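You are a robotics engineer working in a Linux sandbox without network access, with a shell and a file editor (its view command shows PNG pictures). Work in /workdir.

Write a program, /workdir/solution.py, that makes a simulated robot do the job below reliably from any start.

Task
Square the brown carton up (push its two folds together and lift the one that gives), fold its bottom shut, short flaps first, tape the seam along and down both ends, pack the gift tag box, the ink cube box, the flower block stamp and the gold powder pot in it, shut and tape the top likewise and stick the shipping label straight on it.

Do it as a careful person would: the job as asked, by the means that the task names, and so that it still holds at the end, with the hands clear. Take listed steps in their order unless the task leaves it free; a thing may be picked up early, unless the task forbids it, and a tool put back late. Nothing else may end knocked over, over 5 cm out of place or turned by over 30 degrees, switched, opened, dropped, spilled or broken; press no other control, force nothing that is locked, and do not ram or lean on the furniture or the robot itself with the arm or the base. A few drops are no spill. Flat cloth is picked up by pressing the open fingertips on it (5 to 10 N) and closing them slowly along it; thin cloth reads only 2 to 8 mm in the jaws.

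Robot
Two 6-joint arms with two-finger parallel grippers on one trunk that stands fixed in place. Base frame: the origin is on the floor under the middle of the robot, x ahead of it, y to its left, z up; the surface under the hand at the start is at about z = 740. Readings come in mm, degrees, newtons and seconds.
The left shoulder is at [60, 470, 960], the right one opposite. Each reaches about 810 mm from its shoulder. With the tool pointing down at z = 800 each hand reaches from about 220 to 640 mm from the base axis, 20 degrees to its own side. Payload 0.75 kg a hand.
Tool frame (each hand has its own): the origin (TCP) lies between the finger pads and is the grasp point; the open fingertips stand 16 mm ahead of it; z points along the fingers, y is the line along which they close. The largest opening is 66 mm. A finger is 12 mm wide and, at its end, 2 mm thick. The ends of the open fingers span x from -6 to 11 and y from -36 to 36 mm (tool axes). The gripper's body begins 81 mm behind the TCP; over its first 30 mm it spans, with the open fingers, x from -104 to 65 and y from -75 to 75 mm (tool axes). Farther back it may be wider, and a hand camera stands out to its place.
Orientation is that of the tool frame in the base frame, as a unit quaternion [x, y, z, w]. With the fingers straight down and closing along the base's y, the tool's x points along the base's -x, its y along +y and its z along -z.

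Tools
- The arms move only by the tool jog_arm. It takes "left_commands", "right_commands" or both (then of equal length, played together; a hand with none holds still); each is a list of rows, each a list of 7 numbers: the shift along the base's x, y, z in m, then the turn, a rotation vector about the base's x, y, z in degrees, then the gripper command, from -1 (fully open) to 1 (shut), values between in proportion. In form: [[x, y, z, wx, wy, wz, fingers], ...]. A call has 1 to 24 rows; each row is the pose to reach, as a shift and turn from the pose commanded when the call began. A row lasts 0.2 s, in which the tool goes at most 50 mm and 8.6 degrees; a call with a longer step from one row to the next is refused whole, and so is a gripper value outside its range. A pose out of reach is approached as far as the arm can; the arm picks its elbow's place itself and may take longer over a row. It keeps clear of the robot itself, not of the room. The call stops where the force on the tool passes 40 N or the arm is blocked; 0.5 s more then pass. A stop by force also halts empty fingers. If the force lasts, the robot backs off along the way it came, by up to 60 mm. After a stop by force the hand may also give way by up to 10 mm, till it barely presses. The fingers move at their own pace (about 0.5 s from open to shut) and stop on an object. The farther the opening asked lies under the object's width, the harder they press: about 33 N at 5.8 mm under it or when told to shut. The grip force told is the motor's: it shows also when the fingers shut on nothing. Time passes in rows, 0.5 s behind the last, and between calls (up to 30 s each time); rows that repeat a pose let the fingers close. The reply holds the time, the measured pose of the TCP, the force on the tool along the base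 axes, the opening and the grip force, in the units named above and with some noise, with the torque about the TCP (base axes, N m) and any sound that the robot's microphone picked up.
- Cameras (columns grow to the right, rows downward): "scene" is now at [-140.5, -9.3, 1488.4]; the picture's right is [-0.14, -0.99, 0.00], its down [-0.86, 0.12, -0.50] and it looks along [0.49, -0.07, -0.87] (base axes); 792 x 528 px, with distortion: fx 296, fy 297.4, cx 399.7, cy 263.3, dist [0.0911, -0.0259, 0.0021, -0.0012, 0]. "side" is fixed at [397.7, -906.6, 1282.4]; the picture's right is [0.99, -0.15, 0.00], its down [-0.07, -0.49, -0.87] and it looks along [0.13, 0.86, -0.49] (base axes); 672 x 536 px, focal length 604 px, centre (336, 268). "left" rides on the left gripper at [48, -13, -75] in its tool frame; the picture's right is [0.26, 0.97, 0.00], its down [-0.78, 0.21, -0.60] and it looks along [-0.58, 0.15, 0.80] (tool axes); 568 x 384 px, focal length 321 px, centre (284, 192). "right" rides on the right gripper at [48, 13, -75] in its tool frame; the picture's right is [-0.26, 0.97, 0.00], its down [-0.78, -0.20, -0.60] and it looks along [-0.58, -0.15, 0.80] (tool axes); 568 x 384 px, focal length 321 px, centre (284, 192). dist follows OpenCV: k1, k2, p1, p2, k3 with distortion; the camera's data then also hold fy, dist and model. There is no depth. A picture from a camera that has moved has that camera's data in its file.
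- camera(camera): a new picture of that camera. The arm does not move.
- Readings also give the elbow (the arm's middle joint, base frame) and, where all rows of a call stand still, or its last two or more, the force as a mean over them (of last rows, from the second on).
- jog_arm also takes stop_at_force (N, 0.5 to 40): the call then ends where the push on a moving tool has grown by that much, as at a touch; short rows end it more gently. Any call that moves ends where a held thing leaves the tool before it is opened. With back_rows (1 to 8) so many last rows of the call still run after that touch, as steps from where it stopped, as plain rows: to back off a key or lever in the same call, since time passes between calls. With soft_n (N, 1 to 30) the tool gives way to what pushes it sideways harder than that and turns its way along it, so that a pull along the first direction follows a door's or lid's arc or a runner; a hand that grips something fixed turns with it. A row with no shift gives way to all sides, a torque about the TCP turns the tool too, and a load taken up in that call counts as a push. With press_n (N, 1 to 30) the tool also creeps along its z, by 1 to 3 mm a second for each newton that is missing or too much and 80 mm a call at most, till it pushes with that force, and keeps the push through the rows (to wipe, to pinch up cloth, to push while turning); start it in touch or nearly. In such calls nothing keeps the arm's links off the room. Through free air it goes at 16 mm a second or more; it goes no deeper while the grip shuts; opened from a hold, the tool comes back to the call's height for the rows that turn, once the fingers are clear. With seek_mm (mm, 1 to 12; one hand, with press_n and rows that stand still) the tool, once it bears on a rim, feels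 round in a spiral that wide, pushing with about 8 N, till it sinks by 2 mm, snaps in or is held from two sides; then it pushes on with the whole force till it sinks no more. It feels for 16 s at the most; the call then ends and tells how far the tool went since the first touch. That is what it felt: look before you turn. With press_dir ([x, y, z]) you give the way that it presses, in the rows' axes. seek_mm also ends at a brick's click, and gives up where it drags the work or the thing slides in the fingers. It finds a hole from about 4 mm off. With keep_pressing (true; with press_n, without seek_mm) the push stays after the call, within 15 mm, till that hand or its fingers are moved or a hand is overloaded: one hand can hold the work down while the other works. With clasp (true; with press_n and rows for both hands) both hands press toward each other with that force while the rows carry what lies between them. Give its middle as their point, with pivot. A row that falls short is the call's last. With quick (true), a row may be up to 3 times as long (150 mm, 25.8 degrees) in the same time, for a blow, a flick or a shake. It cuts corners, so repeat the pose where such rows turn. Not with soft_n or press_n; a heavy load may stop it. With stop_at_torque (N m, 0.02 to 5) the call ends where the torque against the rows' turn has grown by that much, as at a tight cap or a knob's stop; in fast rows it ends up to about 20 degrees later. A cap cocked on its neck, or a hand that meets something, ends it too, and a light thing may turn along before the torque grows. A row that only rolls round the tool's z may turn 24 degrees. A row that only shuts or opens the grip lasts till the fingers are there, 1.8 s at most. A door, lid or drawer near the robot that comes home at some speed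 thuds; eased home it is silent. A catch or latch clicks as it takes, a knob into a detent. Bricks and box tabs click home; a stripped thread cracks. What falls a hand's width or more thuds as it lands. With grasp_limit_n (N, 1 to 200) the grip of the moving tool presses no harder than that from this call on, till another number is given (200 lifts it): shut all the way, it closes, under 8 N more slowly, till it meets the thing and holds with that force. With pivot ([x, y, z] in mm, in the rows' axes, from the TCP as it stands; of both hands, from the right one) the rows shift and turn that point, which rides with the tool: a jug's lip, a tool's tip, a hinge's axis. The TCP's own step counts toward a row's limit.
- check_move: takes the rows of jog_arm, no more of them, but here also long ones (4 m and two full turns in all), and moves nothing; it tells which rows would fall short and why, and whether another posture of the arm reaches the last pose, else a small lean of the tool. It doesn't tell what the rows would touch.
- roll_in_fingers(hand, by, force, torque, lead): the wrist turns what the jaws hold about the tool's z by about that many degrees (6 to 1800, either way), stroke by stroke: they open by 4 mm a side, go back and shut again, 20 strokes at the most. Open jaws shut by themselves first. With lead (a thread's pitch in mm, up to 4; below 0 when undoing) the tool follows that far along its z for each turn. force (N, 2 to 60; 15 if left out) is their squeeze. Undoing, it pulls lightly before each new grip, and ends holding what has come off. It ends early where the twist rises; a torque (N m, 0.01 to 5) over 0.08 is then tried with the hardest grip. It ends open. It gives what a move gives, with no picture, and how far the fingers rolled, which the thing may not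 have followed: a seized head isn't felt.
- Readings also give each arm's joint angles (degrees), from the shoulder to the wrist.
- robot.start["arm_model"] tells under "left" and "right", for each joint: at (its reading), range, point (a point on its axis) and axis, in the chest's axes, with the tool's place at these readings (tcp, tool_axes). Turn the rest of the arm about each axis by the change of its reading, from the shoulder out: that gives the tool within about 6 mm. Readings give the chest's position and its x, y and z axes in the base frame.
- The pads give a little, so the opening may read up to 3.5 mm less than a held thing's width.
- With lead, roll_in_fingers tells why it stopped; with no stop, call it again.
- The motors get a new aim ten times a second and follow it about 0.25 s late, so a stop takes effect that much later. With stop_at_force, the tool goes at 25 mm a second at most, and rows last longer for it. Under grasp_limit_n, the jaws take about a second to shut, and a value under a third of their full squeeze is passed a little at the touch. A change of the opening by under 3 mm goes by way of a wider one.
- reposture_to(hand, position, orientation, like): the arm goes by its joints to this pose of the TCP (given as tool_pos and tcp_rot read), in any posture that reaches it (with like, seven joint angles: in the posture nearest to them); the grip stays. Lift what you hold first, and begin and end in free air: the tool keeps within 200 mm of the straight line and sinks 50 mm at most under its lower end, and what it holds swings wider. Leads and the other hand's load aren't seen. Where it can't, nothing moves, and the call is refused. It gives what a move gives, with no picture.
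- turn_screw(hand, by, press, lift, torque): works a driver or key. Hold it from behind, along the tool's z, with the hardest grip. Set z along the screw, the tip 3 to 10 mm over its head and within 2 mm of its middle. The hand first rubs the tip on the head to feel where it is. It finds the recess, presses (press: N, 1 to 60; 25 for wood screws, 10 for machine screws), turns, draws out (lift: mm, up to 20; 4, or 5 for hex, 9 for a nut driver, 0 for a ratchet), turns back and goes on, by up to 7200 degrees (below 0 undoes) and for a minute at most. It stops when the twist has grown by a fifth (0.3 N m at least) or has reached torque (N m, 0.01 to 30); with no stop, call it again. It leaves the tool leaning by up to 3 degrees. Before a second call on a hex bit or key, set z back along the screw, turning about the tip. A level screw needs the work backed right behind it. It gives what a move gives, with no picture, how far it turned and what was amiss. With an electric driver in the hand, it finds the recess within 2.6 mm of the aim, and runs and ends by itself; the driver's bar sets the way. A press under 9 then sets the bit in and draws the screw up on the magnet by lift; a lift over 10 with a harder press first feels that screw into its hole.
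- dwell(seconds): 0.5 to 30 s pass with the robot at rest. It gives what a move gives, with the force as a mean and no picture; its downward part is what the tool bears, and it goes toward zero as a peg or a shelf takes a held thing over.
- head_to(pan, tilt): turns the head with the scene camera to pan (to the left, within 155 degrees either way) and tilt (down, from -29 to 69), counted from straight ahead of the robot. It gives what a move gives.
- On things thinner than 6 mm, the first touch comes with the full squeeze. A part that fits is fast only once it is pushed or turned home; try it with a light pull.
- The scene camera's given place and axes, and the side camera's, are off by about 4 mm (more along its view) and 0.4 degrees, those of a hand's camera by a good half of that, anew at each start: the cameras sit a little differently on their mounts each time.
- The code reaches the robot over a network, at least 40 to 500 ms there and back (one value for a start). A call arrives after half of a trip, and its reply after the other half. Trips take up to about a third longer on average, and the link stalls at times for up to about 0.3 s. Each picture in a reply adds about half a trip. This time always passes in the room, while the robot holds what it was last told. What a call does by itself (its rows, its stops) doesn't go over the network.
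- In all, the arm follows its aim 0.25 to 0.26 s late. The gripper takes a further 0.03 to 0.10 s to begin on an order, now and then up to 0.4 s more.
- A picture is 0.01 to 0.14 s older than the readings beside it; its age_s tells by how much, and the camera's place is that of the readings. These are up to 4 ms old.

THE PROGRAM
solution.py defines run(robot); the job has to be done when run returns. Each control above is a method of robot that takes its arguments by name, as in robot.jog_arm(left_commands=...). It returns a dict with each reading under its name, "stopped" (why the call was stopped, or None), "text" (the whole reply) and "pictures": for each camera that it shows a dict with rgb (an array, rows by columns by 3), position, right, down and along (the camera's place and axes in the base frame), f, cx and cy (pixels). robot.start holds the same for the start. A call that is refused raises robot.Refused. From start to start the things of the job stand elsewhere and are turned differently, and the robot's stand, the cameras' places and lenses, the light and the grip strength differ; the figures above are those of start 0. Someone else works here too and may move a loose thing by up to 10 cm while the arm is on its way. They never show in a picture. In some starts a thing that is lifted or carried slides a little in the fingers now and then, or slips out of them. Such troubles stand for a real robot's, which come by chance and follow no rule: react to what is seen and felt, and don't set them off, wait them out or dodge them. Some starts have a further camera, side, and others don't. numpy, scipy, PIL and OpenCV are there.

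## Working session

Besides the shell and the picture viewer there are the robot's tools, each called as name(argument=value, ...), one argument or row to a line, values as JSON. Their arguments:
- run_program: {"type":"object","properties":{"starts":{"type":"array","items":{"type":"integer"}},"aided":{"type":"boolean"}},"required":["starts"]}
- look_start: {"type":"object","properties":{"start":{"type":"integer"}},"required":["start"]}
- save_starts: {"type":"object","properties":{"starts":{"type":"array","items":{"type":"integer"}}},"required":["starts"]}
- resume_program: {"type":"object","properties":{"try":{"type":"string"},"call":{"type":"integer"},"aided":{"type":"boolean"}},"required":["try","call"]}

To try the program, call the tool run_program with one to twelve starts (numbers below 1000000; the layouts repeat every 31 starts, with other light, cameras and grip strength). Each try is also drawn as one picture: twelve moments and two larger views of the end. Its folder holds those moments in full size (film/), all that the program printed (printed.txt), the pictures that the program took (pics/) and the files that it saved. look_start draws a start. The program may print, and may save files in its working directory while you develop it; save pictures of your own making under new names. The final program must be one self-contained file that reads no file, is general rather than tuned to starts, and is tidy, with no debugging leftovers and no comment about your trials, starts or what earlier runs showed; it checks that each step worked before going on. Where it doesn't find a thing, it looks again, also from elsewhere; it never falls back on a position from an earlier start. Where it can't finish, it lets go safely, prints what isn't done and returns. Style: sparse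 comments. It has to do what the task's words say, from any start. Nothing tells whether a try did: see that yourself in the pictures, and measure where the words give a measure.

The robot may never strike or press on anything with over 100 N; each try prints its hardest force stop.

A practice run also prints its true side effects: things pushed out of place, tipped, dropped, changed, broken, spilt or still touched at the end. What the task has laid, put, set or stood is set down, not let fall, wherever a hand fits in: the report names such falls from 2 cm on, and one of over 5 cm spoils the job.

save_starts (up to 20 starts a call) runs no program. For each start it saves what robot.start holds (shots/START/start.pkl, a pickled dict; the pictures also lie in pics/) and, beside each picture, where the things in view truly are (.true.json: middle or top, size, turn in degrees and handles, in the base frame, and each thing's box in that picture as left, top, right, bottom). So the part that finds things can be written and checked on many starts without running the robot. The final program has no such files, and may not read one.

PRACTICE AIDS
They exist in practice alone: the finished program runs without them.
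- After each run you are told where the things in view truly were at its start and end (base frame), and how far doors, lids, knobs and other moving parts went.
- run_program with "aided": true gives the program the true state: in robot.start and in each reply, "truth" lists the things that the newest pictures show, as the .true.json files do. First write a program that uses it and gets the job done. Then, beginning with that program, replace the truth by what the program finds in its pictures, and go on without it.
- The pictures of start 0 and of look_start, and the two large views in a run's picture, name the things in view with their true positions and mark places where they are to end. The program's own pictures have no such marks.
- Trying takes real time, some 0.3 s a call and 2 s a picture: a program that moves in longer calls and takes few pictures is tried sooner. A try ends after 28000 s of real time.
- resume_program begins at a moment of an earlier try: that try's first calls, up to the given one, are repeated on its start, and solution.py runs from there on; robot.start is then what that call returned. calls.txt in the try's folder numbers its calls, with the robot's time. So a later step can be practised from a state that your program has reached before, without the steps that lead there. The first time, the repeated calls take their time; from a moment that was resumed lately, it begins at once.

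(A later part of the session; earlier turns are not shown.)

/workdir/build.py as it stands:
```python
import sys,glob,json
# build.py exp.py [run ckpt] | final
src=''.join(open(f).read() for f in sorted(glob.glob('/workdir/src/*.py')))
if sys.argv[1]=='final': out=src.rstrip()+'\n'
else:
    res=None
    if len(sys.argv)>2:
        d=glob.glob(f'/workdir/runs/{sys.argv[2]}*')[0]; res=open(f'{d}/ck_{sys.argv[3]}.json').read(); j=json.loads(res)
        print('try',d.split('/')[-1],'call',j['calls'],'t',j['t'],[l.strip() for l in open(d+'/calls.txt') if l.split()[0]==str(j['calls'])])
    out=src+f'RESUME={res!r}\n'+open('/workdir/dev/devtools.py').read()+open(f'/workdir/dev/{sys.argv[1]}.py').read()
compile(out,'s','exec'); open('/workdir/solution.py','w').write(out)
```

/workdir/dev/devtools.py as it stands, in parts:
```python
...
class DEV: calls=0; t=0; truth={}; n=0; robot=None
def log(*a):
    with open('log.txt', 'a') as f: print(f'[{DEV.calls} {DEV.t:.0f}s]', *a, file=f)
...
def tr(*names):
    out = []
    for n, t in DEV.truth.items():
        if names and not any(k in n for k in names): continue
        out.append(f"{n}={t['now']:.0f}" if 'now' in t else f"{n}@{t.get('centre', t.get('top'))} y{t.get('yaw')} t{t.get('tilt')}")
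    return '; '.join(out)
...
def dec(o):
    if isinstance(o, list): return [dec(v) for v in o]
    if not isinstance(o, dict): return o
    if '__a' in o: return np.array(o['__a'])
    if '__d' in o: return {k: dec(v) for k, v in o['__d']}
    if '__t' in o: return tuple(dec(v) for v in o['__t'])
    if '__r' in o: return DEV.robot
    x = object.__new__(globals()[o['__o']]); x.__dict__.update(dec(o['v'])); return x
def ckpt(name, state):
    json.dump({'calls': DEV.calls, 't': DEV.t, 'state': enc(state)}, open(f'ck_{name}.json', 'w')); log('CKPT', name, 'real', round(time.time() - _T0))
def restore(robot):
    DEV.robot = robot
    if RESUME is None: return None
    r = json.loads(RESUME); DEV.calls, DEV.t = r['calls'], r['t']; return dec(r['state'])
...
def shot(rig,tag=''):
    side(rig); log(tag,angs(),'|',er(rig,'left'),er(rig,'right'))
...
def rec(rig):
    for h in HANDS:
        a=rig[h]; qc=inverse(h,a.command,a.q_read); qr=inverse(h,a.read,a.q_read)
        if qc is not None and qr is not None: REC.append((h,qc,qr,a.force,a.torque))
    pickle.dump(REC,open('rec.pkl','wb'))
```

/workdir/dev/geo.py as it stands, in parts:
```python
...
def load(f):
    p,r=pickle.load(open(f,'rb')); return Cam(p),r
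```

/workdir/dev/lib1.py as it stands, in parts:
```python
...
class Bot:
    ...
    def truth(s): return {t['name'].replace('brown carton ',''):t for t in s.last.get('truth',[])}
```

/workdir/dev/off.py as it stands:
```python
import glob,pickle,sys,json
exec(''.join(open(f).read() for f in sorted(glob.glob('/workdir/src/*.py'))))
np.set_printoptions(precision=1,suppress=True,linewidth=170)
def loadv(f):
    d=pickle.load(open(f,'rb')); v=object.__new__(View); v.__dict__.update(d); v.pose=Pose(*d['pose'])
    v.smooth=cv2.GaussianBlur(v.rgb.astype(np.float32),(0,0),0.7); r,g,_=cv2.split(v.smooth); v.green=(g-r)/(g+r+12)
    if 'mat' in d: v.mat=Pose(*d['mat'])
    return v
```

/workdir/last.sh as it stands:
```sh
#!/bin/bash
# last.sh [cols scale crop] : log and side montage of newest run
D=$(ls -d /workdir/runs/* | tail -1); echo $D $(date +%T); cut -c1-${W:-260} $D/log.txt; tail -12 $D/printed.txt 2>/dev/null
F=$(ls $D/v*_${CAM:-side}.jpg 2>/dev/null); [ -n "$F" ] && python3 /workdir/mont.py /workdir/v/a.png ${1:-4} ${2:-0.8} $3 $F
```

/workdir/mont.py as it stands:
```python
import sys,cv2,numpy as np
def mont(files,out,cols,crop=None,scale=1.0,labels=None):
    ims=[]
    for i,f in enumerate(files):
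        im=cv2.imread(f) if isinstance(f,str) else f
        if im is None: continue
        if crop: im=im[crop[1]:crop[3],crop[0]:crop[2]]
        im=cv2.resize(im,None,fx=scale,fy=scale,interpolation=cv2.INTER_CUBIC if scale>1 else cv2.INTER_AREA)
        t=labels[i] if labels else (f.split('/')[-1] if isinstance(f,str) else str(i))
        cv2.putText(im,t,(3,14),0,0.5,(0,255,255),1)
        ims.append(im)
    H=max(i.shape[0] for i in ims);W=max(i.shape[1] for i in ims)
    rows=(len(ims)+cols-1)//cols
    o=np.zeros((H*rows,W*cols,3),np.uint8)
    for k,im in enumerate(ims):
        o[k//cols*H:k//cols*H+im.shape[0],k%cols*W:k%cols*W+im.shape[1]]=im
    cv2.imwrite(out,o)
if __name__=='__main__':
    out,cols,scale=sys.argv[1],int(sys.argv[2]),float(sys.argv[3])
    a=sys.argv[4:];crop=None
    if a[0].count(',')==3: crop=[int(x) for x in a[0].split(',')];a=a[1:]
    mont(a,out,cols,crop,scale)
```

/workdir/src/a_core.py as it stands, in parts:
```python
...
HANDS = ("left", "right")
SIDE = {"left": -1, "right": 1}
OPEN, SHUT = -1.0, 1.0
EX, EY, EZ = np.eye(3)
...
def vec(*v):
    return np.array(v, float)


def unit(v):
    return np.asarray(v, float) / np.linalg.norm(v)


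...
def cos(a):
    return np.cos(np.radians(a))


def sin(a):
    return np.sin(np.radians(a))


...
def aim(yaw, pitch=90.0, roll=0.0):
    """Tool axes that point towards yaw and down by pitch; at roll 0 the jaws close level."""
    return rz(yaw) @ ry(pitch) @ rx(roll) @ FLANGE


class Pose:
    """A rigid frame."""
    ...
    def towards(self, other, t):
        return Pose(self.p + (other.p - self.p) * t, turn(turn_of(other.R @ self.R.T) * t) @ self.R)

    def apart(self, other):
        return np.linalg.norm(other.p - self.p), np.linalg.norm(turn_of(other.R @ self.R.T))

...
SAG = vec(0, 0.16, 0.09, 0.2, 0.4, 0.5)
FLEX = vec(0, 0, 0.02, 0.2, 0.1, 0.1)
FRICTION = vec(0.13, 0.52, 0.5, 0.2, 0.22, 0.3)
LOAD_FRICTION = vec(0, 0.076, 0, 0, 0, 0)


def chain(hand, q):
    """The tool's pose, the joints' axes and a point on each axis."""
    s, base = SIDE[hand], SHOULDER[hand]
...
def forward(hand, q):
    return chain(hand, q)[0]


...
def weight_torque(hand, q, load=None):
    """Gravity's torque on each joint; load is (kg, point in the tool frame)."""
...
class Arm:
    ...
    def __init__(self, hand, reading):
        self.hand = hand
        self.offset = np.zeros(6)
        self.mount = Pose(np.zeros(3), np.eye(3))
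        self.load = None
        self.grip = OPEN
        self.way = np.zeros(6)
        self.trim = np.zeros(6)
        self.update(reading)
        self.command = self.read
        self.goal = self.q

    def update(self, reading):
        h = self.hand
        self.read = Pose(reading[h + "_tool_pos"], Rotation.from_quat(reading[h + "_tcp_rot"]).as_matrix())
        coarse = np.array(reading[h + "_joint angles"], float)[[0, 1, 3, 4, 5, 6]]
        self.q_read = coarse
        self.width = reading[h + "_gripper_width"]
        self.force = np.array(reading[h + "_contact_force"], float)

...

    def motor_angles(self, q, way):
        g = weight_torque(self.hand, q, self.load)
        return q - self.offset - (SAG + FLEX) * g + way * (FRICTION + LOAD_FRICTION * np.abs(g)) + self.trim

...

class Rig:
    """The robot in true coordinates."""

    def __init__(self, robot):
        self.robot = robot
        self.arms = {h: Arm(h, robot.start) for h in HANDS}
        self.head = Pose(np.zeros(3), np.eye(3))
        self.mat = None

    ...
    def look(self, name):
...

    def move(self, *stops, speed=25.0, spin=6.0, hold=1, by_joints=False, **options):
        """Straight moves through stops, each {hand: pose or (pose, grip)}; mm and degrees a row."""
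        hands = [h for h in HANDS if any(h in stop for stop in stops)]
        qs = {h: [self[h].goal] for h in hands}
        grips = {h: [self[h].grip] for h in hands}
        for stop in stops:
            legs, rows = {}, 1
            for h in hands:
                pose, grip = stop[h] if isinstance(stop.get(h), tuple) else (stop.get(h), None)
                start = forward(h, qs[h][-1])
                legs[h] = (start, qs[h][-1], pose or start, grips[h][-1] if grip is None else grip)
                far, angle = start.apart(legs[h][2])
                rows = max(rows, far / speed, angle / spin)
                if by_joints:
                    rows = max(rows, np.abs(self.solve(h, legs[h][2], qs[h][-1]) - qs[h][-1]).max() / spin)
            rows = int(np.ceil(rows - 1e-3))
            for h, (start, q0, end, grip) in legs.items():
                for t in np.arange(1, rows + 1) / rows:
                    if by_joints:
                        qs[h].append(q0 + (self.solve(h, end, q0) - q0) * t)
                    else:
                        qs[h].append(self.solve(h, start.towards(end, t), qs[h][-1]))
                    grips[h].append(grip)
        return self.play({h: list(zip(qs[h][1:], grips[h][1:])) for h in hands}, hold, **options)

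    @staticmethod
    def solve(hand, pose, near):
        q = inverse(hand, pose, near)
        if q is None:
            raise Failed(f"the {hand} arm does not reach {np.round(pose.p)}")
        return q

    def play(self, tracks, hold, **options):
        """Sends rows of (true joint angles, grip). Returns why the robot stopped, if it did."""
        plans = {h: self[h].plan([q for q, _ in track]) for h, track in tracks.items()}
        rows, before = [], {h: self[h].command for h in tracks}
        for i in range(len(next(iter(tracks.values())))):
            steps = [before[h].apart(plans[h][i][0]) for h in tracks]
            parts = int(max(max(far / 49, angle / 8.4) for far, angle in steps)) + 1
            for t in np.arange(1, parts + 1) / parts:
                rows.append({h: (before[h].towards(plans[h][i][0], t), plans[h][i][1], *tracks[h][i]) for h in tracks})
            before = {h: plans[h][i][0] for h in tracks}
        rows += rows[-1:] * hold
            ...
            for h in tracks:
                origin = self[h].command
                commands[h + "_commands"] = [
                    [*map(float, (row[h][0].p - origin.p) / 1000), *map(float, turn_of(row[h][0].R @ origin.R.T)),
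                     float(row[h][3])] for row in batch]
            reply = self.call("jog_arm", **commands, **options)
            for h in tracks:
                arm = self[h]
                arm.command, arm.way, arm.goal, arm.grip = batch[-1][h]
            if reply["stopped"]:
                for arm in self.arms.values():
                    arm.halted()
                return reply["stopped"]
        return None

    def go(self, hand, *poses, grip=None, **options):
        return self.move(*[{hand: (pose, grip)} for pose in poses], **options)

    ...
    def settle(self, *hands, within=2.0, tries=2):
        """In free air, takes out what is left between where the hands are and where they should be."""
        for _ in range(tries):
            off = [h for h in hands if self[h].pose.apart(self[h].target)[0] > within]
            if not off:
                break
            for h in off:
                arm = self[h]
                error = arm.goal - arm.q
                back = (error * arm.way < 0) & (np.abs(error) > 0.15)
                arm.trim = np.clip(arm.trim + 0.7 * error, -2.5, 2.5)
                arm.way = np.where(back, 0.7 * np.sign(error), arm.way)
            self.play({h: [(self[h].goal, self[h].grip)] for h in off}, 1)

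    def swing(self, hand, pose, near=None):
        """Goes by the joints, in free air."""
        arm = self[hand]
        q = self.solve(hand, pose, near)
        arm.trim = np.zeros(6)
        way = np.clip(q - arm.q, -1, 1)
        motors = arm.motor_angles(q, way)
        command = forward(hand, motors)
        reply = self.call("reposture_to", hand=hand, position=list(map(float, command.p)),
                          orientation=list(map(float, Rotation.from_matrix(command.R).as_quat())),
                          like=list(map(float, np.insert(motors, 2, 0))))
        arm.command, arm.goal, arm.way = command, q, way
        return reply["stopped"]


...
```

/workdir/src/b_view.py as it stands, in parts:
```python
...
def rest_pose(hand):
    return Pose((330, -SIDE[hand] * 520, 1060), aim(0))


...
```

resume_program(
  try="022_start1",
  call=39,
  aided=true,
)

```text
start 1: the program ran to its end; ended at 84 s after 20 calls; force stops 3, the hardest at 40 N; side effects: wc carton right is still touched; picture: runs/023_start1/film.png
truly, at the start (base frame, mm): brown carton middle [486.0, 75.0, 742.0], turned -84.0 degrees; gift tag box middle [414.0, 386.0, 763.0], turned 177.0 degrees; brown carton inside top [446.0, 71.0, 818.0], turned -84.0 degrees; ink cube box middle [417.0, 456.0, 761.0], turned 177.0 degrees; flower block stamp middle [410.0, 312.0, 761.0], turned 177.0 degrees; gold powder pot middle [407.0, 240.0, 768.0], turned 177.0 degrees; shipping label middle [450.0, -440.0, 815.0], turned -112.0 degrees; brown carton back bottom flap middle [417.0, -82.0, 751.0], turned to 0.0 degrees (shut 90.0, open 0.0); brown carton right bottom flap middle [424.0, -112.0, 744.0], turned to -0.0 degrees (shut 90.0, open 0.0);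 brown carton front bottom flap middle [402.0, 67.0, 742.0], turned to 0.0 degrees (shut 90.0, open 0.0); brown carton left bottom flap middle [403.0, 97.0, 748.0], turned to 0.0 degrees (shut 90.0, open 0.0); brown carton back wall middle [500.0, -74.0, 751.0], turned to 178.0 degrees (shut 90.0, open 0.0); brown carton right wall middle [503.0, -104.0, 744.0], turned to 2.0 degrees (shut 90.0, open 0.0); brown carton left wall middle [483.0, 105.0, 748.0], turned to 2.0 degrees (shut 90.0, open 0.0); brown carton back top flap middle [584.0, -66.0, 751.0], turned to 0.0 degrees (shut 90.0, open 0.0); order board middle [412.0, 348.0, 744.0], turned 177.0 degrees
truly, at the end (base frame, mm): brown carton middle [509.0, 10.0, 796.0], turned -83.0 degrees; gift tag box middle [414.0, 386.0, 763.0], turned 177.0 degrees; brown carton inside top [465.0, 45.0, 861.0], turned -83.0 degrees; ink cube box middle [417.0, 456.0, 761.0], turned 177.0 degrees; flower block stamp middle [410.0, 312.0, 761.0], turned 177.0 degrees; gold powder pot middle [407.0, 242.0, 768.0], turned 177.0 degrees; shipping label middle [450.0, -440.0, 815.0], turned -112.0 degrees; brown carton right wall middle [528.0, -141.0, 891.0], turned to 2.0 degrees (shut 90.0, open 0.0); brown carton back wall middle [525.0, -112.0, 881.0], turned to 178.0 degrees (shut 90.0, open 0.0); brown carton right bottom flap middle [449.0, -151.0, 891.0], turned to -0.0 degrees (shut 90.0, open 0.0); brown carton back bottom flap middle [441.0, -123.0, 881.0], turned to 0.0 degrees (shut 90.0, open 0.0); brown carton right top flap middle [608.0, -131.0, 891.0], turned to -0.0 degrees (shut 90.0, open 0.0); brown carton back top flap middle [608.0, -102.0, 881.0], turned to 0.0 degrees (shut 90.0, open 0.0);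 brown carton left bottom flap middle [426.0, 30.0, 786.0], turned to 0.0 degrees (shut 90.0, open 0.0); brown carton left wall middle [506.0, 39.0, 786.0], turned to 2.0 degrees (shut 90.0, open 0.0); brown carton front bottom flap middle [426.0, 0.0, 796.0], turned to 0.0 degrees (shut 90.0, open 0.0)
truly, parts that move: brown carton back bottom flap turns from 90 (shut) to 0 (open) degrees: 0 at the start, 0 to 0 on the way, 0 at the end; brown carton right bottom flap turns from 90 (shut) to 0 (open) degrees: -0 at the start, -0 to -0 on the way, -0 at the end; brown carton front bottom flap turns from 90 (shut) to 0 (open) degrees: 0 at the start, 0 to 0 on the way, 0 at the end; brown carton left bottom flap turns from 90 (shut) to 0 (open) degrees: 0 at the start, 0 to 0 on the way, 0 at the end; brown carton back wall turns from 90 (shut) to 0 (open) degrees: 178 at the start, 177.9 to 178 on the way, 178 at the end; brown carton right wall turns from 90 (shut) to 0 (open) degrees: 2 at the start, 2 to 2.1 on the way, 2 at the end; brown carton left wall turns from 90 (shut) to 0 (open) degrees: 2 at the start, 2 to 2.1 on the way, 2 at the end; brown carton back top flap turns from 90 (shut) to 0 (open) degrees: 0 at the start, 0 to 0 on the way, 0 at the end
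```

```bash
cd /workdir; ./last.sh 5 0.7 40,60,560,460
```

```text
/workdir/runs/023_start1 17:58:29
[41 64s] 8 th2 B[0 -0 ? 0] T[0 -0 ? 0] [490, 73, 746] y-84 t2 | le[ 2.7 12.7 -1.7] F[-11  17   8] re[ 10.8 -18.4  -7.8] F[  0 -10  -6]
[43 66s] 10 th2 B[0 -0 ? 0] T[0 -0 ? 0] [494, 72, 748] y-84 t3 | le[ 5.2 19.9 -1.7] F[-16  24  11] re[ 16.8 -28.7  -7. ] F[-10 -24   2]
[45 68s] 12 th2 B[0 -0 ? 0] T[0 -0 ? 0] [497, 71, 749] y-83 t4 | le[ 7.2 27.8 -1.6] F[-18  30  13] re[ 22.6 -37.5  -9.5] F[ -7 -27   2]
[46 70s]   text: stops so far: 1, the hardest at 40 N
[46 70s]   text: stopped in row 3 (left hand): the force on the tool passed its limit at 40 N (the readings are from after the stop); the commanded pose is now the measured one
[47 70s] 14 th2 B[0 -0 ? 0] T[0 -0 ? 0] [500, 70, 749] y-84 t4 | le[-0.3  0.  -0.1] F[ 6 -3  3] re[ 0.1 -0.3  0.7] F[6 3 0]
[48 73s]   text: stops so far: 1, the hardest at 40 N
[49 73s] 25 th2 B[0 -0 ? 0] T[0 -0 ? 0] [492, 69, 759] y-85 t10 | le[ 4.9 15.  -1.5] F[10  5  1] re[  8.5 -18.7  -5.9] F[12 -4 -2]
[49 73s] CKPT open real 97
[50 75s]   text: stops so far: 1, the hardest at 40 N
[51 75s] 35 th2 B[0 -0 ? 0] T[0 -0 ? 0] [491, 66, 767] y-85 t13 | le[ 3.1 13.5 -1.1] F[7 8 2] re[  7.2 -14.   -4.5] F[10 -3 -2]
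[52 77s]   text: stops so far: 1, the hardest at 40 N
[53 77s] 55 th2 B[0 -0 ? 0] T[0 -0 ? 0] [492, 42, 788] y-84 t26 | le[1.7 5.7 0.5] F[2 4 8] re[ 2.1 -5.4 -0.5] F[ 0 -1 -4]
[54 79s]   text: stops so far: 2, the hardest at 40 N
[54 79s]   text: stopped in row 4 (left hand): the force on the tool passed its limit at 40 N (the readings are from after the stop); the commanded pose is now the measured one
[55 79s] 72 th2 B[0 -0 ? 0] T[0 -0 ? 0] [496, 26, 794] y-84 t30 | le[0.3 0.4 0.3] F[ 1 -2  1] re[-0.2  0.1  0.4] F[-6 -4 -2]
[56 81s]   text: stops so far: 3, the hardest at 40 N
[56 81s]   text: stopped in row 5 (left hand): the force on the tool passed its limit at 40 N (the readings are from after the stop); the commanded pose is now the measured one
[57 81s] 90 th2 B[0 -0 ? 0] T[0 -0 ? 0] [509, 10, 796] y-83 t31 | le[0.3 0.  0.4] F[-3  3  3] re[ 0.  -0.5 -0.2] F[4 1 2]
[57 81s] CKPT sq real 116
[58 84s]   text: stops so far: 3, the hardest at 40 N
[59 84s]  th2 B[0 -0 0 0] T[? -0 ? 0] [509, 10, 796] y-83 t31 | le[-3.1  1.4 -3.2] F[ 6 -3 -4] re[-0.  -0.6 -0.5] F[3 2 0]
[59 84s] CKPT held real 121
```

View /workdir/v/a.png

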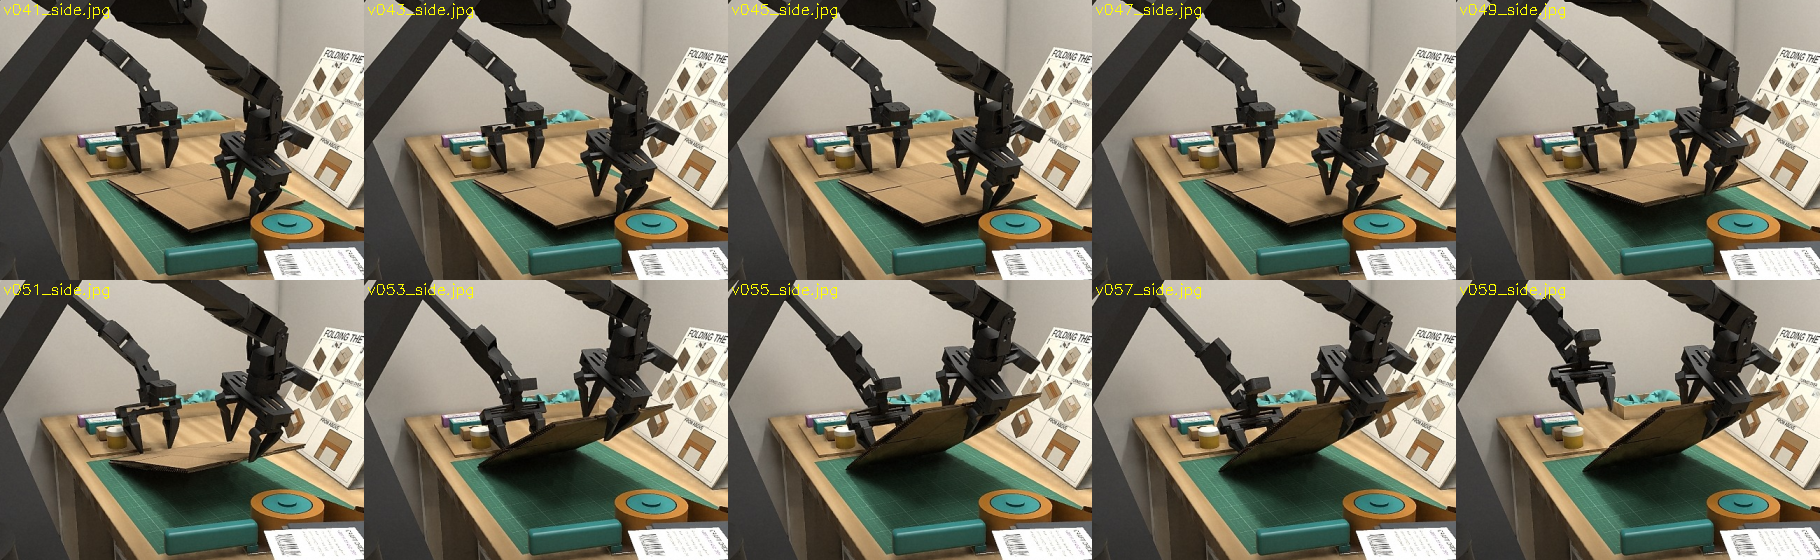

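```bash
cd /workdir; cat > dev/f3.py <<'E'
def run(robot):
    S=restore(robot); rig=S['rig']; F=S['F']
    def at(h,spot,R,d):
        R=F.R@R; s=SIDE[h]
        return Pose(F(*spot)-R@(unit([-0.58,-0.15*s,0.8])*d+vec(48,13*s,-75)),R)
    for h,spot,R,d in (('left',(-105,-60,5),aim(20,100),130),('left',(45,-90,5),aim(60,80),130),('right',(255,-60,5),aim(160,100),130),('right',(75,-120,5),aim(125,48),135)):
        p=at(h,spot,R,d); log(p.p); rig.swing(h,p+EZ*40); rig.go(h,p); rig.look(h); rig.swing(h,rest_pose(h))
E
python3 build.py f3 022 cal
```

```text
try 022_start1 call 33 t 52.1 ['33 52.7 s camera']
```

resume_program(
  try="022_start1",
  call=33,
  aided=true,
)

```text
start 1: the program ran to its end; ended at 79 s after 16 calls; force stops 0; side effects: none; picture: runs/024_start1/film.png
truly, at the start (base frame, mm): brown carton middle [486.0, 75.0, 742.0], turned -84.0 degrees; gift tag box middle [414.0, 386.0, 763.0], turned 177.0 degrees; brown carton inside top [446.0, 71.0, 818.0], turned -84.0 degrees; ink cube box middle [417.0, 456.0, 761.0], turned 177.0 degrees; flower block stamp middle [410.0, 312.0, 761.0], turned 177.0 degrees; gold powder pot middle [407.0, 240.0, 768.0], turned 177.0 degrees; shipping label middle [450.0, -440.0, 815.0], turned -112.0 degrees; brown carton back bottom flap middle [417.0, -82.0, 751.0], turned to 0.0 degrees (shut 90.0, open 0.0); brown carton right bottom flap middle [424.0, -112.0, 744.0], turned to -0.0 degrees (shut 90.0, open 0.0); brown carton front bottom flap middle [402.0, 67.0, 742.0], turned to 0.0 degrees (shut 90.0, open 0.0); brown carton left bottom flap middle [403.0, 97.0, 748.0], turned to 0.0 degrees (shut 90.0, open 0.0); brown carton back wall middle [500.0, -74.0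, 751.0], turned to 178.0 degrees (shut 90.0, open 0.0); brown carton right wall middle [503.0, -104.0, 744.0], turned to 2.0 degrees (shut 90.0, open 0.0); brown carton left wall middle [483.0, 105.0, 748.0], turned to 2.0 degrees (shut 90.0, open 0.0); brown carton back top flap middle [584.0, -66.0, 751.0], turned to 0.0 degrees (shut 90.0, open 0.0); order board middle [412.0, 348.0, 744.0], turned 177.0 degrees
truly, at the end (base frame, mm): brown carton middle [497.0, 74.0, 742.0], turned -78.0 degrees; gift tag box middle [414.0, 386.0, 763.0], turned 177.0 degrees; brown carton inside top [458.0, 66.0, 818.0], turned -78.0 degrees; ink cube box middle [417.0, 456.0, 761.0], turned 177.0 degrees; flower block stamp middle [410.0, 312.0, 761.0], turned 177.0 degrees; gold powder pot middle [405.0, 253.0, 768.0], turned -163.0 degrees; shipping label middle [450.0, -440.0, 815.0], turned -112.0 degrees; label feeder middle [474.0, -449.0, 777.0], turned -112.0 degrees; order board middle [412.0, 348.0, 744.0], turned 177.0 degrees; teal tape gun middle [490.0, -300.0, 769.0], turned -1.0 degrees
truly, parts that move: brown carton back bottom flap turns from 90 (shut) to 0 (open) degrees: 0 at the start, 0 to 0 on the way, 0 at the end; brown carton right bottom flap turns from 90 (shut) to 0 (open) degrees: -0 at the start, -0 to -0 on the way, -0 at the end; brown carton front bottom flap turns from 90 (shut) to 0 (open) degrees: 0 at the start, 0 to 0 on the way, -0 at the end; brown carton left bottom flap turns from 90 (shut) to 0 (open) degrees: 0 at the start, 0 to 0.4 on the way, 0.4 at the end; brown carton back wall turns from 90 (shut) to 0 (open) degrees: 178 at the start, 178 to 178 on the way, 178 at the end; brown carton right wall turns from 90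 (shut) to 0 (open) degrees: 2 at the start, 2 to 2 on the way, 2 at the end; brown carton left wall turns from 90 (shut) to 0 (open) degrees: 2 at the start, 2 to 2 on the way, 2 at the end; brown carton back top flap turns from 90 (shut) to 0 (open) degrees: 0 at the start, 0 to 0 on the way, 0 at the end
```

```bash
cd /workdir; D=$(ls -d runs/* | tail -1); cat $D/log.txt; python3 mont.py v/a.png 2 1.5 $D/v*.jpg
```

```text
[33 52s] [399.9 190.1 778.4]
[37 59s] [369.3  27.9 768.9]
[41 65s] [ 441.3 -204.6  778.4]
[45 71s] [336.  -36.  749.3]
```

View /workdir/v/a.png

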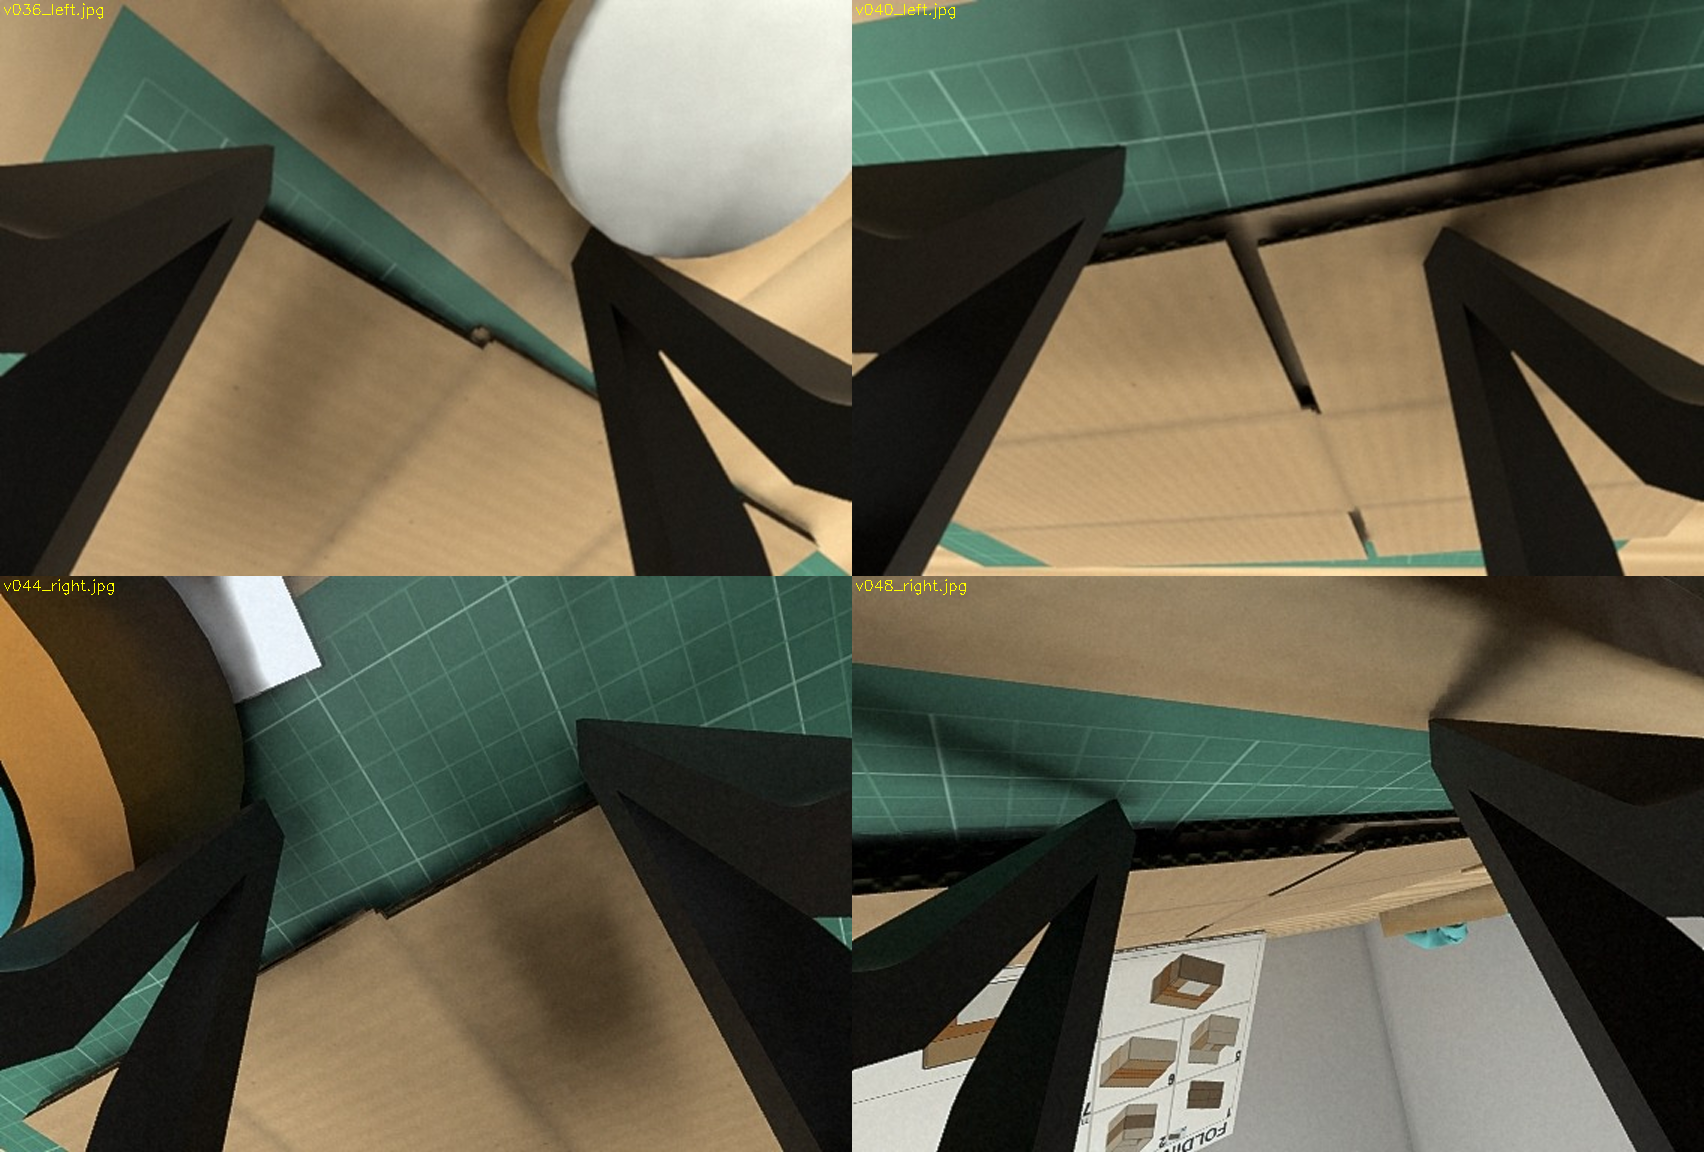

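```bash
cd /workdir; cat > /tmp/c.py <<'E'
exec(open('dev/off.py').read())
R=pickle.load(open('runs/023_start1/rec.pkl','rb'))
np.set_printoptions(precision=2)
for h,qc,qr,F,T in R[:10]:
    tool,ax,pt=chain(h,qr)
    tau=np.array([a@(np.cross((tool.p-p)/1000,F)+T) for a,p in zip(ax,pt)])
    g=weight_torque(h,qr)
    d=qr-qc-SAG*g
    print(h[0],'tau',tau,'d',d,'ratio',d/tau)
E
python3 /tmp/c.py
```

```text
l tau [-3.57 -0.4   4.9  -1.38  3.05 -0.05] d [-1.49 -1.34  0.93 -0.7   0.11 -0.74] ratio [ 0.42  3.34  0.19  0.51  0.03 14.96]
r tau [-4.8   3.79  3.02 -1.87  0.67 -0.02] d [-1.92  1.75  0.51 -1.15 -0.01 -0.82] ratio [ 0.4   0.46  0.17  0.62 -0.01 40.07]
l tau [-5.65 -0.67  6.77 -2.21  4.15 -0.01] d [-2.22 -1.51  1.18 -1.14  0.39 -0.96] ratio [  0.39   2.23   0.17   0.52   0.1  140.59]
r tau [-7.8   2.22  5.71 -2.99  3.53 -0.06] d [-2.84 -1.17  0.77 -2.08  0.1  -0.8 ] ratio [ 0.36 -0.53  0.13  0.7   0.03 12.39]
l tau [-7.4  -0.66  8.01 -2.81  4.94 -0.06] d [-2.87 -1.76  1.52 -1.95  0.81 -0.77] ratio [ 0.39  2.69  0.19  0.69  0.16 12.79]
r tau [-10.32   2.     5.48  -3.84   3.55  -0.13] d [-3.69 -0.8   0.42 -2.71  0.44 -1.09] ratio [ 0.36 -0.4   0.08  0.71  0.12  8.61]
l tau [-0.42 -3.06 -3.5   0.02 -1.44 -0.06] d [-0.01 -0.    0.03  0.08  0.04  0.02] ratio [ 0.03  0.   -0.01  3.94 -0.03 -0.29]
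r tau [-0.49 -0.85 -1.87 -0.07 -1.15  0.01] d [-0.05 -0.18  0.24  0.08 -0.18  0.02] ratio [ 0.11  0.21 -0.13 -1.16  0.16  1.2 ]
l tau [-4.77 -1.5  -2.25 -1.51 -1.07 -0.35] d [-1.58  0.98  0.23 -1.25  0.33 -0.8 ] ratio [ 0.33 -0.65 -0.1   0.83 -0.3   2.25]
r tau [-5.79 -0.11 -2.   -2.05 -1.88 -0.12] d [-1.82  1.42  0.28 -1.47 -0.45  0.03] ratio [  0.31 -12.95  -0.14   0.72   0.24  -0.29]
```

```bash
cd /workdir; python3 - <<'E'
s=open('src/a_core.py').read()
a=s.index('    def motor_angles(self, q, way):'); b=s.index('class Rig:')
s=s[:a]+'''    def motor_angles(self, q, way, push=NOTHING):
        g = weight_torque(self.hand, q, self.load)
        tool, axes, points = chain(self.hand, q)
        effort = (axes * np.cross(tool(self.contact) - points, push)).sum(1) / 1000
        return (q - self.offset - (SAG + FLEX) * g + way * (FRICTION + LOAD_FRICTION * np.abs(g))
                + COMPLIANCE * effort + self.trim)

    def halted(self):
        """After a stop the robot commands the pose that keeps the arm where it is."""
        self.goal, self.way, self.trim, self.push = self.q, np.zeros(6), np.zeros(6), NOTHING
        self.command = forward(self.hand, self.motor_angles(self.q, self.way))

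    def plan(self, track):
        """The command poses and friction directions for a run of (true joint angles, grip, push)."""
        way, before, out = self.way, self.goal, []
        for q, _, push in track:
            way = np.clip(way + (q - before) / 0.08, -1, 1)
            out.append((forward(self.hand, self.motor_angles(q, way, push)), way))
            before = q
        return out


'''+s[b:]
s=s.replace('''LOAD_FRICTION = vec(0, 0.076, 0, 0, 0, 0)
''','''LOAD_FRICTION = vec(0, 0.076, 0, 0, 0, 0)
COMPLIANCE = vec(0.34, 0.2, 0.14, 0.7, 0.4, 0.6)
TIP = vec(2.5, 0, 16)
NOTHING = np.zeros(3)
''')
s=s.replace('''        self.grip = OPEN
        self.way''','''        self.grip, self.push, self.contact = OPEN, NOTHING, TIP
        self.way''')
a=s.index('    def move(self, *stops'); b=s.index('    @staticmethod\n    def solve')
s=s[:a]+'''    def move(self, *stops, speed=25.0, spin=6.0, hold=1, by_joints=False, **options):
        """Straight moves through stops, each {hand: pose or (pose, grip, push)}; mm and degrees a row."""
        hands = [h for h in HANDS if any(h in stop for stop in stops)]
        tracks = {h: [(self[h].goal, self[h].grip, self[h].push)] for h in hands}
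        for stop in stops:
            legs, rows = {}, 1
            for h in hands:
                q, grip, push = tracks[h][-1]
                given = stop[h] if isinstance(stop.get(h), tuple) else (stop.get(h),)
                pose, new_grip, new_push = (given + (None, None))[:3]
                if new_push is None:
                    new_push = push if pose is None else NOTHING
                start = forward(h, q)
                legs[h] = (start, q, pose or start, grip if new_grip is None else new_grip, push, new_push)
                far, angle = start.apart(legs[h][2])
                rows = max(rows, far / speed, angle / spin, np.linalg.norm(new_push - push) / 6)
                if by_joints:
                    rows = max(rows, np.abs(self.solve(h, legs[h][2], q) - q).max() / spin)
            rows = int(np.ceil(rows - 1e-3))
            for h, (start, q0, end, grip, push, new_push) in legs.items():
                for t in np.arange(1, rows + 1) / rows:
                    if by_joints:
                        q = q0 + (self.solve(h, end, q0) - q0) * t
                    else:
                        q = self.solve(h, start.towards(end, t), tracks[h][-1][0])
                    tracks[h].append((q, grip, push + (new_push - push) * t))
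        return self.play({h: track[1:] for h, track in tracks.items()}, hold, **options)

'''+s[b:]
s=s.replace('"""Sends rows of (true joint angles, grip).','"""Sends rows of (true joint angles, grip, push).')
s=s.replace('self[h].plan([q for q, _ in track])','self[h].plan(track)')
s=s.replace('arm.command, arm.way, arm.goal, arm.grip = batch[-1][h]','arm.command, arm.way, arm.goal, arm.grip, arm.push = batch[-1][h]')
s=s.replace('''    def go(self, hand, *poses, grip=None, **options):
        return self.move(*[{hand: (pose, grip)} for pose in poses], **options)''','''    def go(self, hand, *poses, grip=None, push=None, **options):
        return self.move(*[{hand: (pose, grip, push)} for pose in poses], **options)''')
s=s.replace('[(self[h].goal, self[h].grip)] for h in off','[(self[h].goal, self[h].grip, NOTHING)] for h in off')
s=s.replace('''        arm.trim = np.zeros(6)
        way = np.clip(q - arm.q, -1, 1)''','''        arm.trim, arm.push = np.zeros(6), NOTHING
        way = np.clip(q - arm.q, -1, 1)''')
open('src/a_core.py','w').write(s)
s=open('dev/devtools.py').read()
s=s.replace("x.__dict__.update(dec(o['v'])); return x","x.__dict__.update(dec(o['v']))\n    if o['__o']=='Arm': x.__dict__.setdefault('push',NOTHING); x.__dict__.setdefault('contact',TIP)\n    return x")
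open('dev/devtools.py','w').write(s)
E
cat > dev/f4.py <<'E'
def run(robot):
    S=restore(robot); rig=S['rig']; F=S['F']
    edge=lambda p,R: Pose(vec(*p)-R@vec(-3.5,0,16),R)
    def both(gap,lift,lp,rp,f,zl=3.5,zr=5):
        u=F.R@unit([360,0,lift])
        return {'left':(F@edge((-105-gap,0,zl),aim(0,lp)),None,u*f),'right':(F@edge((255+gap,0,zr+lift),aim(180,rp)),None,-u*f)}
    rig.move({h:v[0]+EZ*60 for h,v in both(14,0,75,75,0).items()},speed=45,by_joints=True); rig.settle(*HANDS)
    rig.move(both(14,0,75,75,0),speed=15); shot(rig)
    rig.move(both(0,0,75,75,0),speed=5); rig.move(both(0,0,75,75,8),speed=5); shot(rig)
    ckpt('push',S)
    for f in (10,15,20,25,30):
        for lp,rp in ((72,80),(68,72),(76,76),(66,84)):
            rig.move(both(0,25,lp,rp,f),speed=5,spin=2,hold=2); shot(rig,(f,lp,rp))
            if DEV.truth['left wall']['now']>4: return
E
python3 build.py f4 022 cal
```

```text
try 022_start1 call 33 t 52.1 ['33 52.7 s camera']
```

resume_program(
  try="022_start1",
  call=33,
  aided=true,
)

```text
start 1: the program ran to its end; ended at 96 s after 33 calls; force stops 0; side effects: wc carton is still touched; wc carton left is still touched; wc carton back is still touched; picture: runs/025_start1/film.png
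truly, at the start (base frame, mm): brown carton middle [486.0, 75.0, 742.0], turned -84.0 degrees; gift tag box middle [414.0, 386.0, 763.0], turned 177.0 degrees; brown carton inside top [446.0, 71.0, 818.0], turned -84.0 degrees; ink cube box middle [417.0, 456.0, 761.0], turned 177.0 degrees; flower block stamp middle [410.0, 312.0, 761.0], turned 177.0 degrees; gold powder pot middle [407.0, 240.0, 768.0], turned 177.0 degrees; shipping label middle [450.0, -440.0, 815.0], turned -112.0 degrees; brown carton back bottom flap middle [417.0, -82.0, 751.0], turned to 0.0 degrees (shut 90.0, open 0.0); brown carton right bottom flap middle [424.0, -112.0, 744.0], turned to -0.0 degrees (shut 90.0, open 0.0); brown carton front bottom flap middle [402.0, 67.0, 742.0], turned to 0.0 degrees (shut 90.0, open 0.0); brown carton left bottom flap middle [403.0, 97.0, 748.0], turned to 0.0 degrees (shut 90.0, open 0.0); brown carton back wall middle [500.0, -74.0, 751.0], turned to 178.0 degrees (shut 90.0, open 0.0); brown carton right wall middle [503.0, -104.0, 744.0], turned to 2.0 degrees (shut 90.0, open 0.0); brown carton left wall middle [483.0, 105.0, 748.0], turned to 2.0 degrees (shut 90.0, open 0.0); brown carton back top flap middle [584.0, -66.0, 751.0], turned to 0.0 degrees (shut 90.0, open 0.0); order board middle [412.0, 348.0, 744.0], turned 177.0 degrees
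truly, at the end (base frame, mm): gift tag box middle [414.0, 386.0, 763.0], turned 177.0 degrees; brown carton inside top [445.0, 71.0, 819.0], turned -84.0 degrees; ink cube box middle [417.0, 456.0, 761.0], turned 177.0 degrees; flower block stamp middle [410.0, 312.0, 761.0], turned 177.0 degrees; gold powder pot middle [406.0, 245.0, 768.0], turned 177.0 degrees; shipping label middle [450.0, -440.0, 815.0], turned -112.0 degrees; brown carton left wall middle [481.0, 107.0, 761.0], turned to 11.3 degrees (shut 90.0, open 0.0); brown carton right wall middle [501.0, -103.0, 756.0], turned to 11.3 degrees (shut 90.0, open 0.0); teal tape gun middle [479.0, -268.0, 769.0], turned -7.0 degrees; brown carton left bottom flap middle [402.0, 99.0, 761.0], turned to 0.0 degrees (shut 90.0, open 0.0); brown carton back wall middle [498.0, -72.0, 775.0], turned to 168.7 degrees (shut 90.0, open 0.0); brown carton right bottom flap middle [422.0, -111.0, 756.0], turned to -0.0 degrees (shut 90.0, open 0.0); brown carton right top flap middle [581.0, -95.0, 756.0], turned to 0.0 degrees (shut 90.0, open 0.0); brown carton left top flap middle [561.0, 114.0, 761.0], turned to 0.0 degrees (shut 90.0, open 0.0); brown carton front bottom flap middle [401.0, 67.0, 742.0], turned to 0.1 degrees (shut 90.0, open 0.0); brown carton back bottom flap middle [415.0, -80.0, 775.0], turned to 0.0 degrees (shut 90.0, open 0.0)
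truly, parts that move: brown carton back bottom flap turns from 90 (shut) to 0 (open) degrees: 0 at the start, 0 to 0 on the way, 0 at the end; brown carton right bottom flap turns from 90 (shut) to 0 (open) degrees: -0 at the start, -0 to -0 on the way, -0 at the end; brown carton front bottom flap turns from 90 (shut) to 0 (open) degrees: 0 at the start, 0 to 0.1 on the way, 0.1 at the end; brown carton left bottom flap turns from 90 (shut) to 0 (open) degrees: 0 at the start, 0 to 0 on the way, 0 at the end; brown carton back wall turns from 90 (shut) to 0 (open) degrees: 178 at the start, 168.7 to 178 on the way, 168.7 at the end; brown carton right wall turns from 90 (shut) to 0 (open) degrees: 2 at the start, 2 to 11.3 on the way, 11.3 at the end; brown carton left wall turns from 90 (shut) to 0 (open) degrees: 2 at the start, 2 to 11.3 on the way, 11.3 at the end; brown carton back top flap turns from 90 (shut) to 0 (open) degrees: 0 at the start, 0 to 0 on the way, 0 at the end
```

```bash
cd /workdir; ./last.sh 5 0.7 40,60,560,460
```

```text
/workdir/runs/025_start1 18:07:42
[37 60s]  th2 B[0 -0 0 0] T[0 ? ? 0]  | le[-4.4 -3.4  0.9] F[ 1 -1  5] re[-0.9  0.5  4.9] F[ 0  2 11]
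[40 64s]  th2 B[0 -0 0 0] T[0 ? ? 0]  | le[-3.2 -3.1  1.5] F[-6 10  4] re[ 0.7  0.2 -0.7] F[-10 -14   5]
[40 64s] CKPT push real 19
[42 66s] (10, 72, 80) th2 B[0 -0 0 0] T[0 0 ? ?]  | le[-5.  -3.7  1.7] F[ 8  3 -6] re[-1.1  0.  -3.4] F[ 0 -8 -6]
[44 69s] (10, 68, 72) th2 B[0 -0 0 0] T[0 0 ? ?]  | le[-4.6 -3.6  2.9] F[ 6  3 -6] re[-2.2  0.5 -4.9] F[13 -1 -4]
[46 71s] (10, 76, 76) th2 B[0 -0 0 0] T[0 0 ? ?]  | le[-2.2 -3.9  3.1] F[-9 13  2] re[ 0.6  0.2 -3.4] F[ -7 -12   3]
[48 74s] (10, 66, 84) th2 B[0 -0 0 0] T[0 0 ? ?]  | le[-3.1 -3.8  3.2] F[ 9  3 -5] re[ 0.3 -0.6 -2.5] F[ -8 -14   2]
[50 76s] (15, 72, 80) th2 B[0 -0 0 0] T[0 0 ? ?]  | le[-3.  -3.   1.1] F[-10  19   2] re[-0.4  0.7 -4. ] F[14 -5 -3]
[52 78s] (15, 68, 72) th2 B[0 -0 0 0] T[0 0 ? ?]  | le[-5.8 -4.2  1.6] F[ 7  8 -7] re[-2.7  0.6 -4.2] F[13 -7 -3]
[54 81s] (15, 76, 76) th2 B[0 -0 0 0] T[0 0 ? ?]  | le[-3.2 -3.8  2. ] F[-11  18   2] re[ 0.1  0.5 -1. ] F[ -4 -17   2]
[56 84s] (15, 66, 84) th2 B[0 -0 0 0] T[0 0 ? ?]  | le[-3.4 -4.   2.8] F[ 6  8 -6] re[-0.5 -0.7 -1.4] F[-10 -20   3]
[58 86s] (20, 72, 80) th2 B[0 -0 0 0] T[0 0 ? ?]  | le[-2.3 -2.4  0.9] F[-12  24   1] re[-1.2  1.  -3.7] F[ 14 -11  -3]
[60 88s] (20, 68, 72) th2 B[0 -0 0 0] T[0 0 ? ?]  | le[-4.4 -3.8  1.6] F[ 7 12 -5] re[-2.8  0.6 -5.5] F[ 14 -11  -4]
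[62 90s] (20, 76, 76) th2 B[0 -0 -0 0] T[0 0 ? ?]  | le[-1.1 -4.7  1.1] F[-10  24   1] re[-0.7 -0.9 -2.8] F[ -8 -23   2]
[64 93s] (20, 66, 84) th2 B[0 -0 -0 0] T[0 0 ? ?]  | le[-4.  -4.1  2.4] F[ 9 12 -6] re[-0.5 -0.9 -2.9] F[ -7 -24   3]
[66 95s] (25, 72, 80) th11 B[0 -0 0 0] T[0 0 ? ?]  | le[-2.6 -2.7  1.6] F[-14  29   1] re[-2.3  2.2 -2.2] F[ 14 -14  -2]
```

```bash
cd /workdir; cat > dev/f5.py <<'E'
def run(robot):
    S=restore(robot); rig=S['rig']; F=S['F']
    edge=lambda p,R: Pose(vec(*p)-R@vec(-3.5,0,16),R)
    def both(a,s,lp,rp,f,gap=0):
        u=F.R@unit([210+150*cos(a),0,150*sin(a)])
        return {'left':(F@edge((-105+s-gap,0,2),aim(0,lp)),None,u*f),'right':(F@edge((105+s+150*cos(a)+gap,0,150*sin(a)),aim(180,rp)),None,-u*f)}
    for f in (18,23,27,31):
        rig.move(both(11,0,73,80,f),speed=5,spin=2,hold=2); shot(rig,f)
        if DEV.truth['left wall']['now']>4: break
    rig.move(both(25,10,73,78,10),both(40,30,70,76,7),speed=10); shot(rig)
    rig.move(both(55,55,62,76,6),speed=10); shot(rig)
    rig.move(both(70,80,50,76,6),speed=10); shot(rig)
    rig.move(both(45,80,60,76,3),both(22,80,70,76,0),both(20,80,70,76,0,15),speed=14); shot(rig)
    rig.move({h:rig[h].target+EZ*90 for h in HANDS}); shot(rig); rig.look('scene'); log(tr('wall','brown'))
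    ckpt('free',S)
E
python3 build.py f5 025 push
```

```text
try 025_start1 call 40 t 63.6 ['40 63.8 s camera']
```

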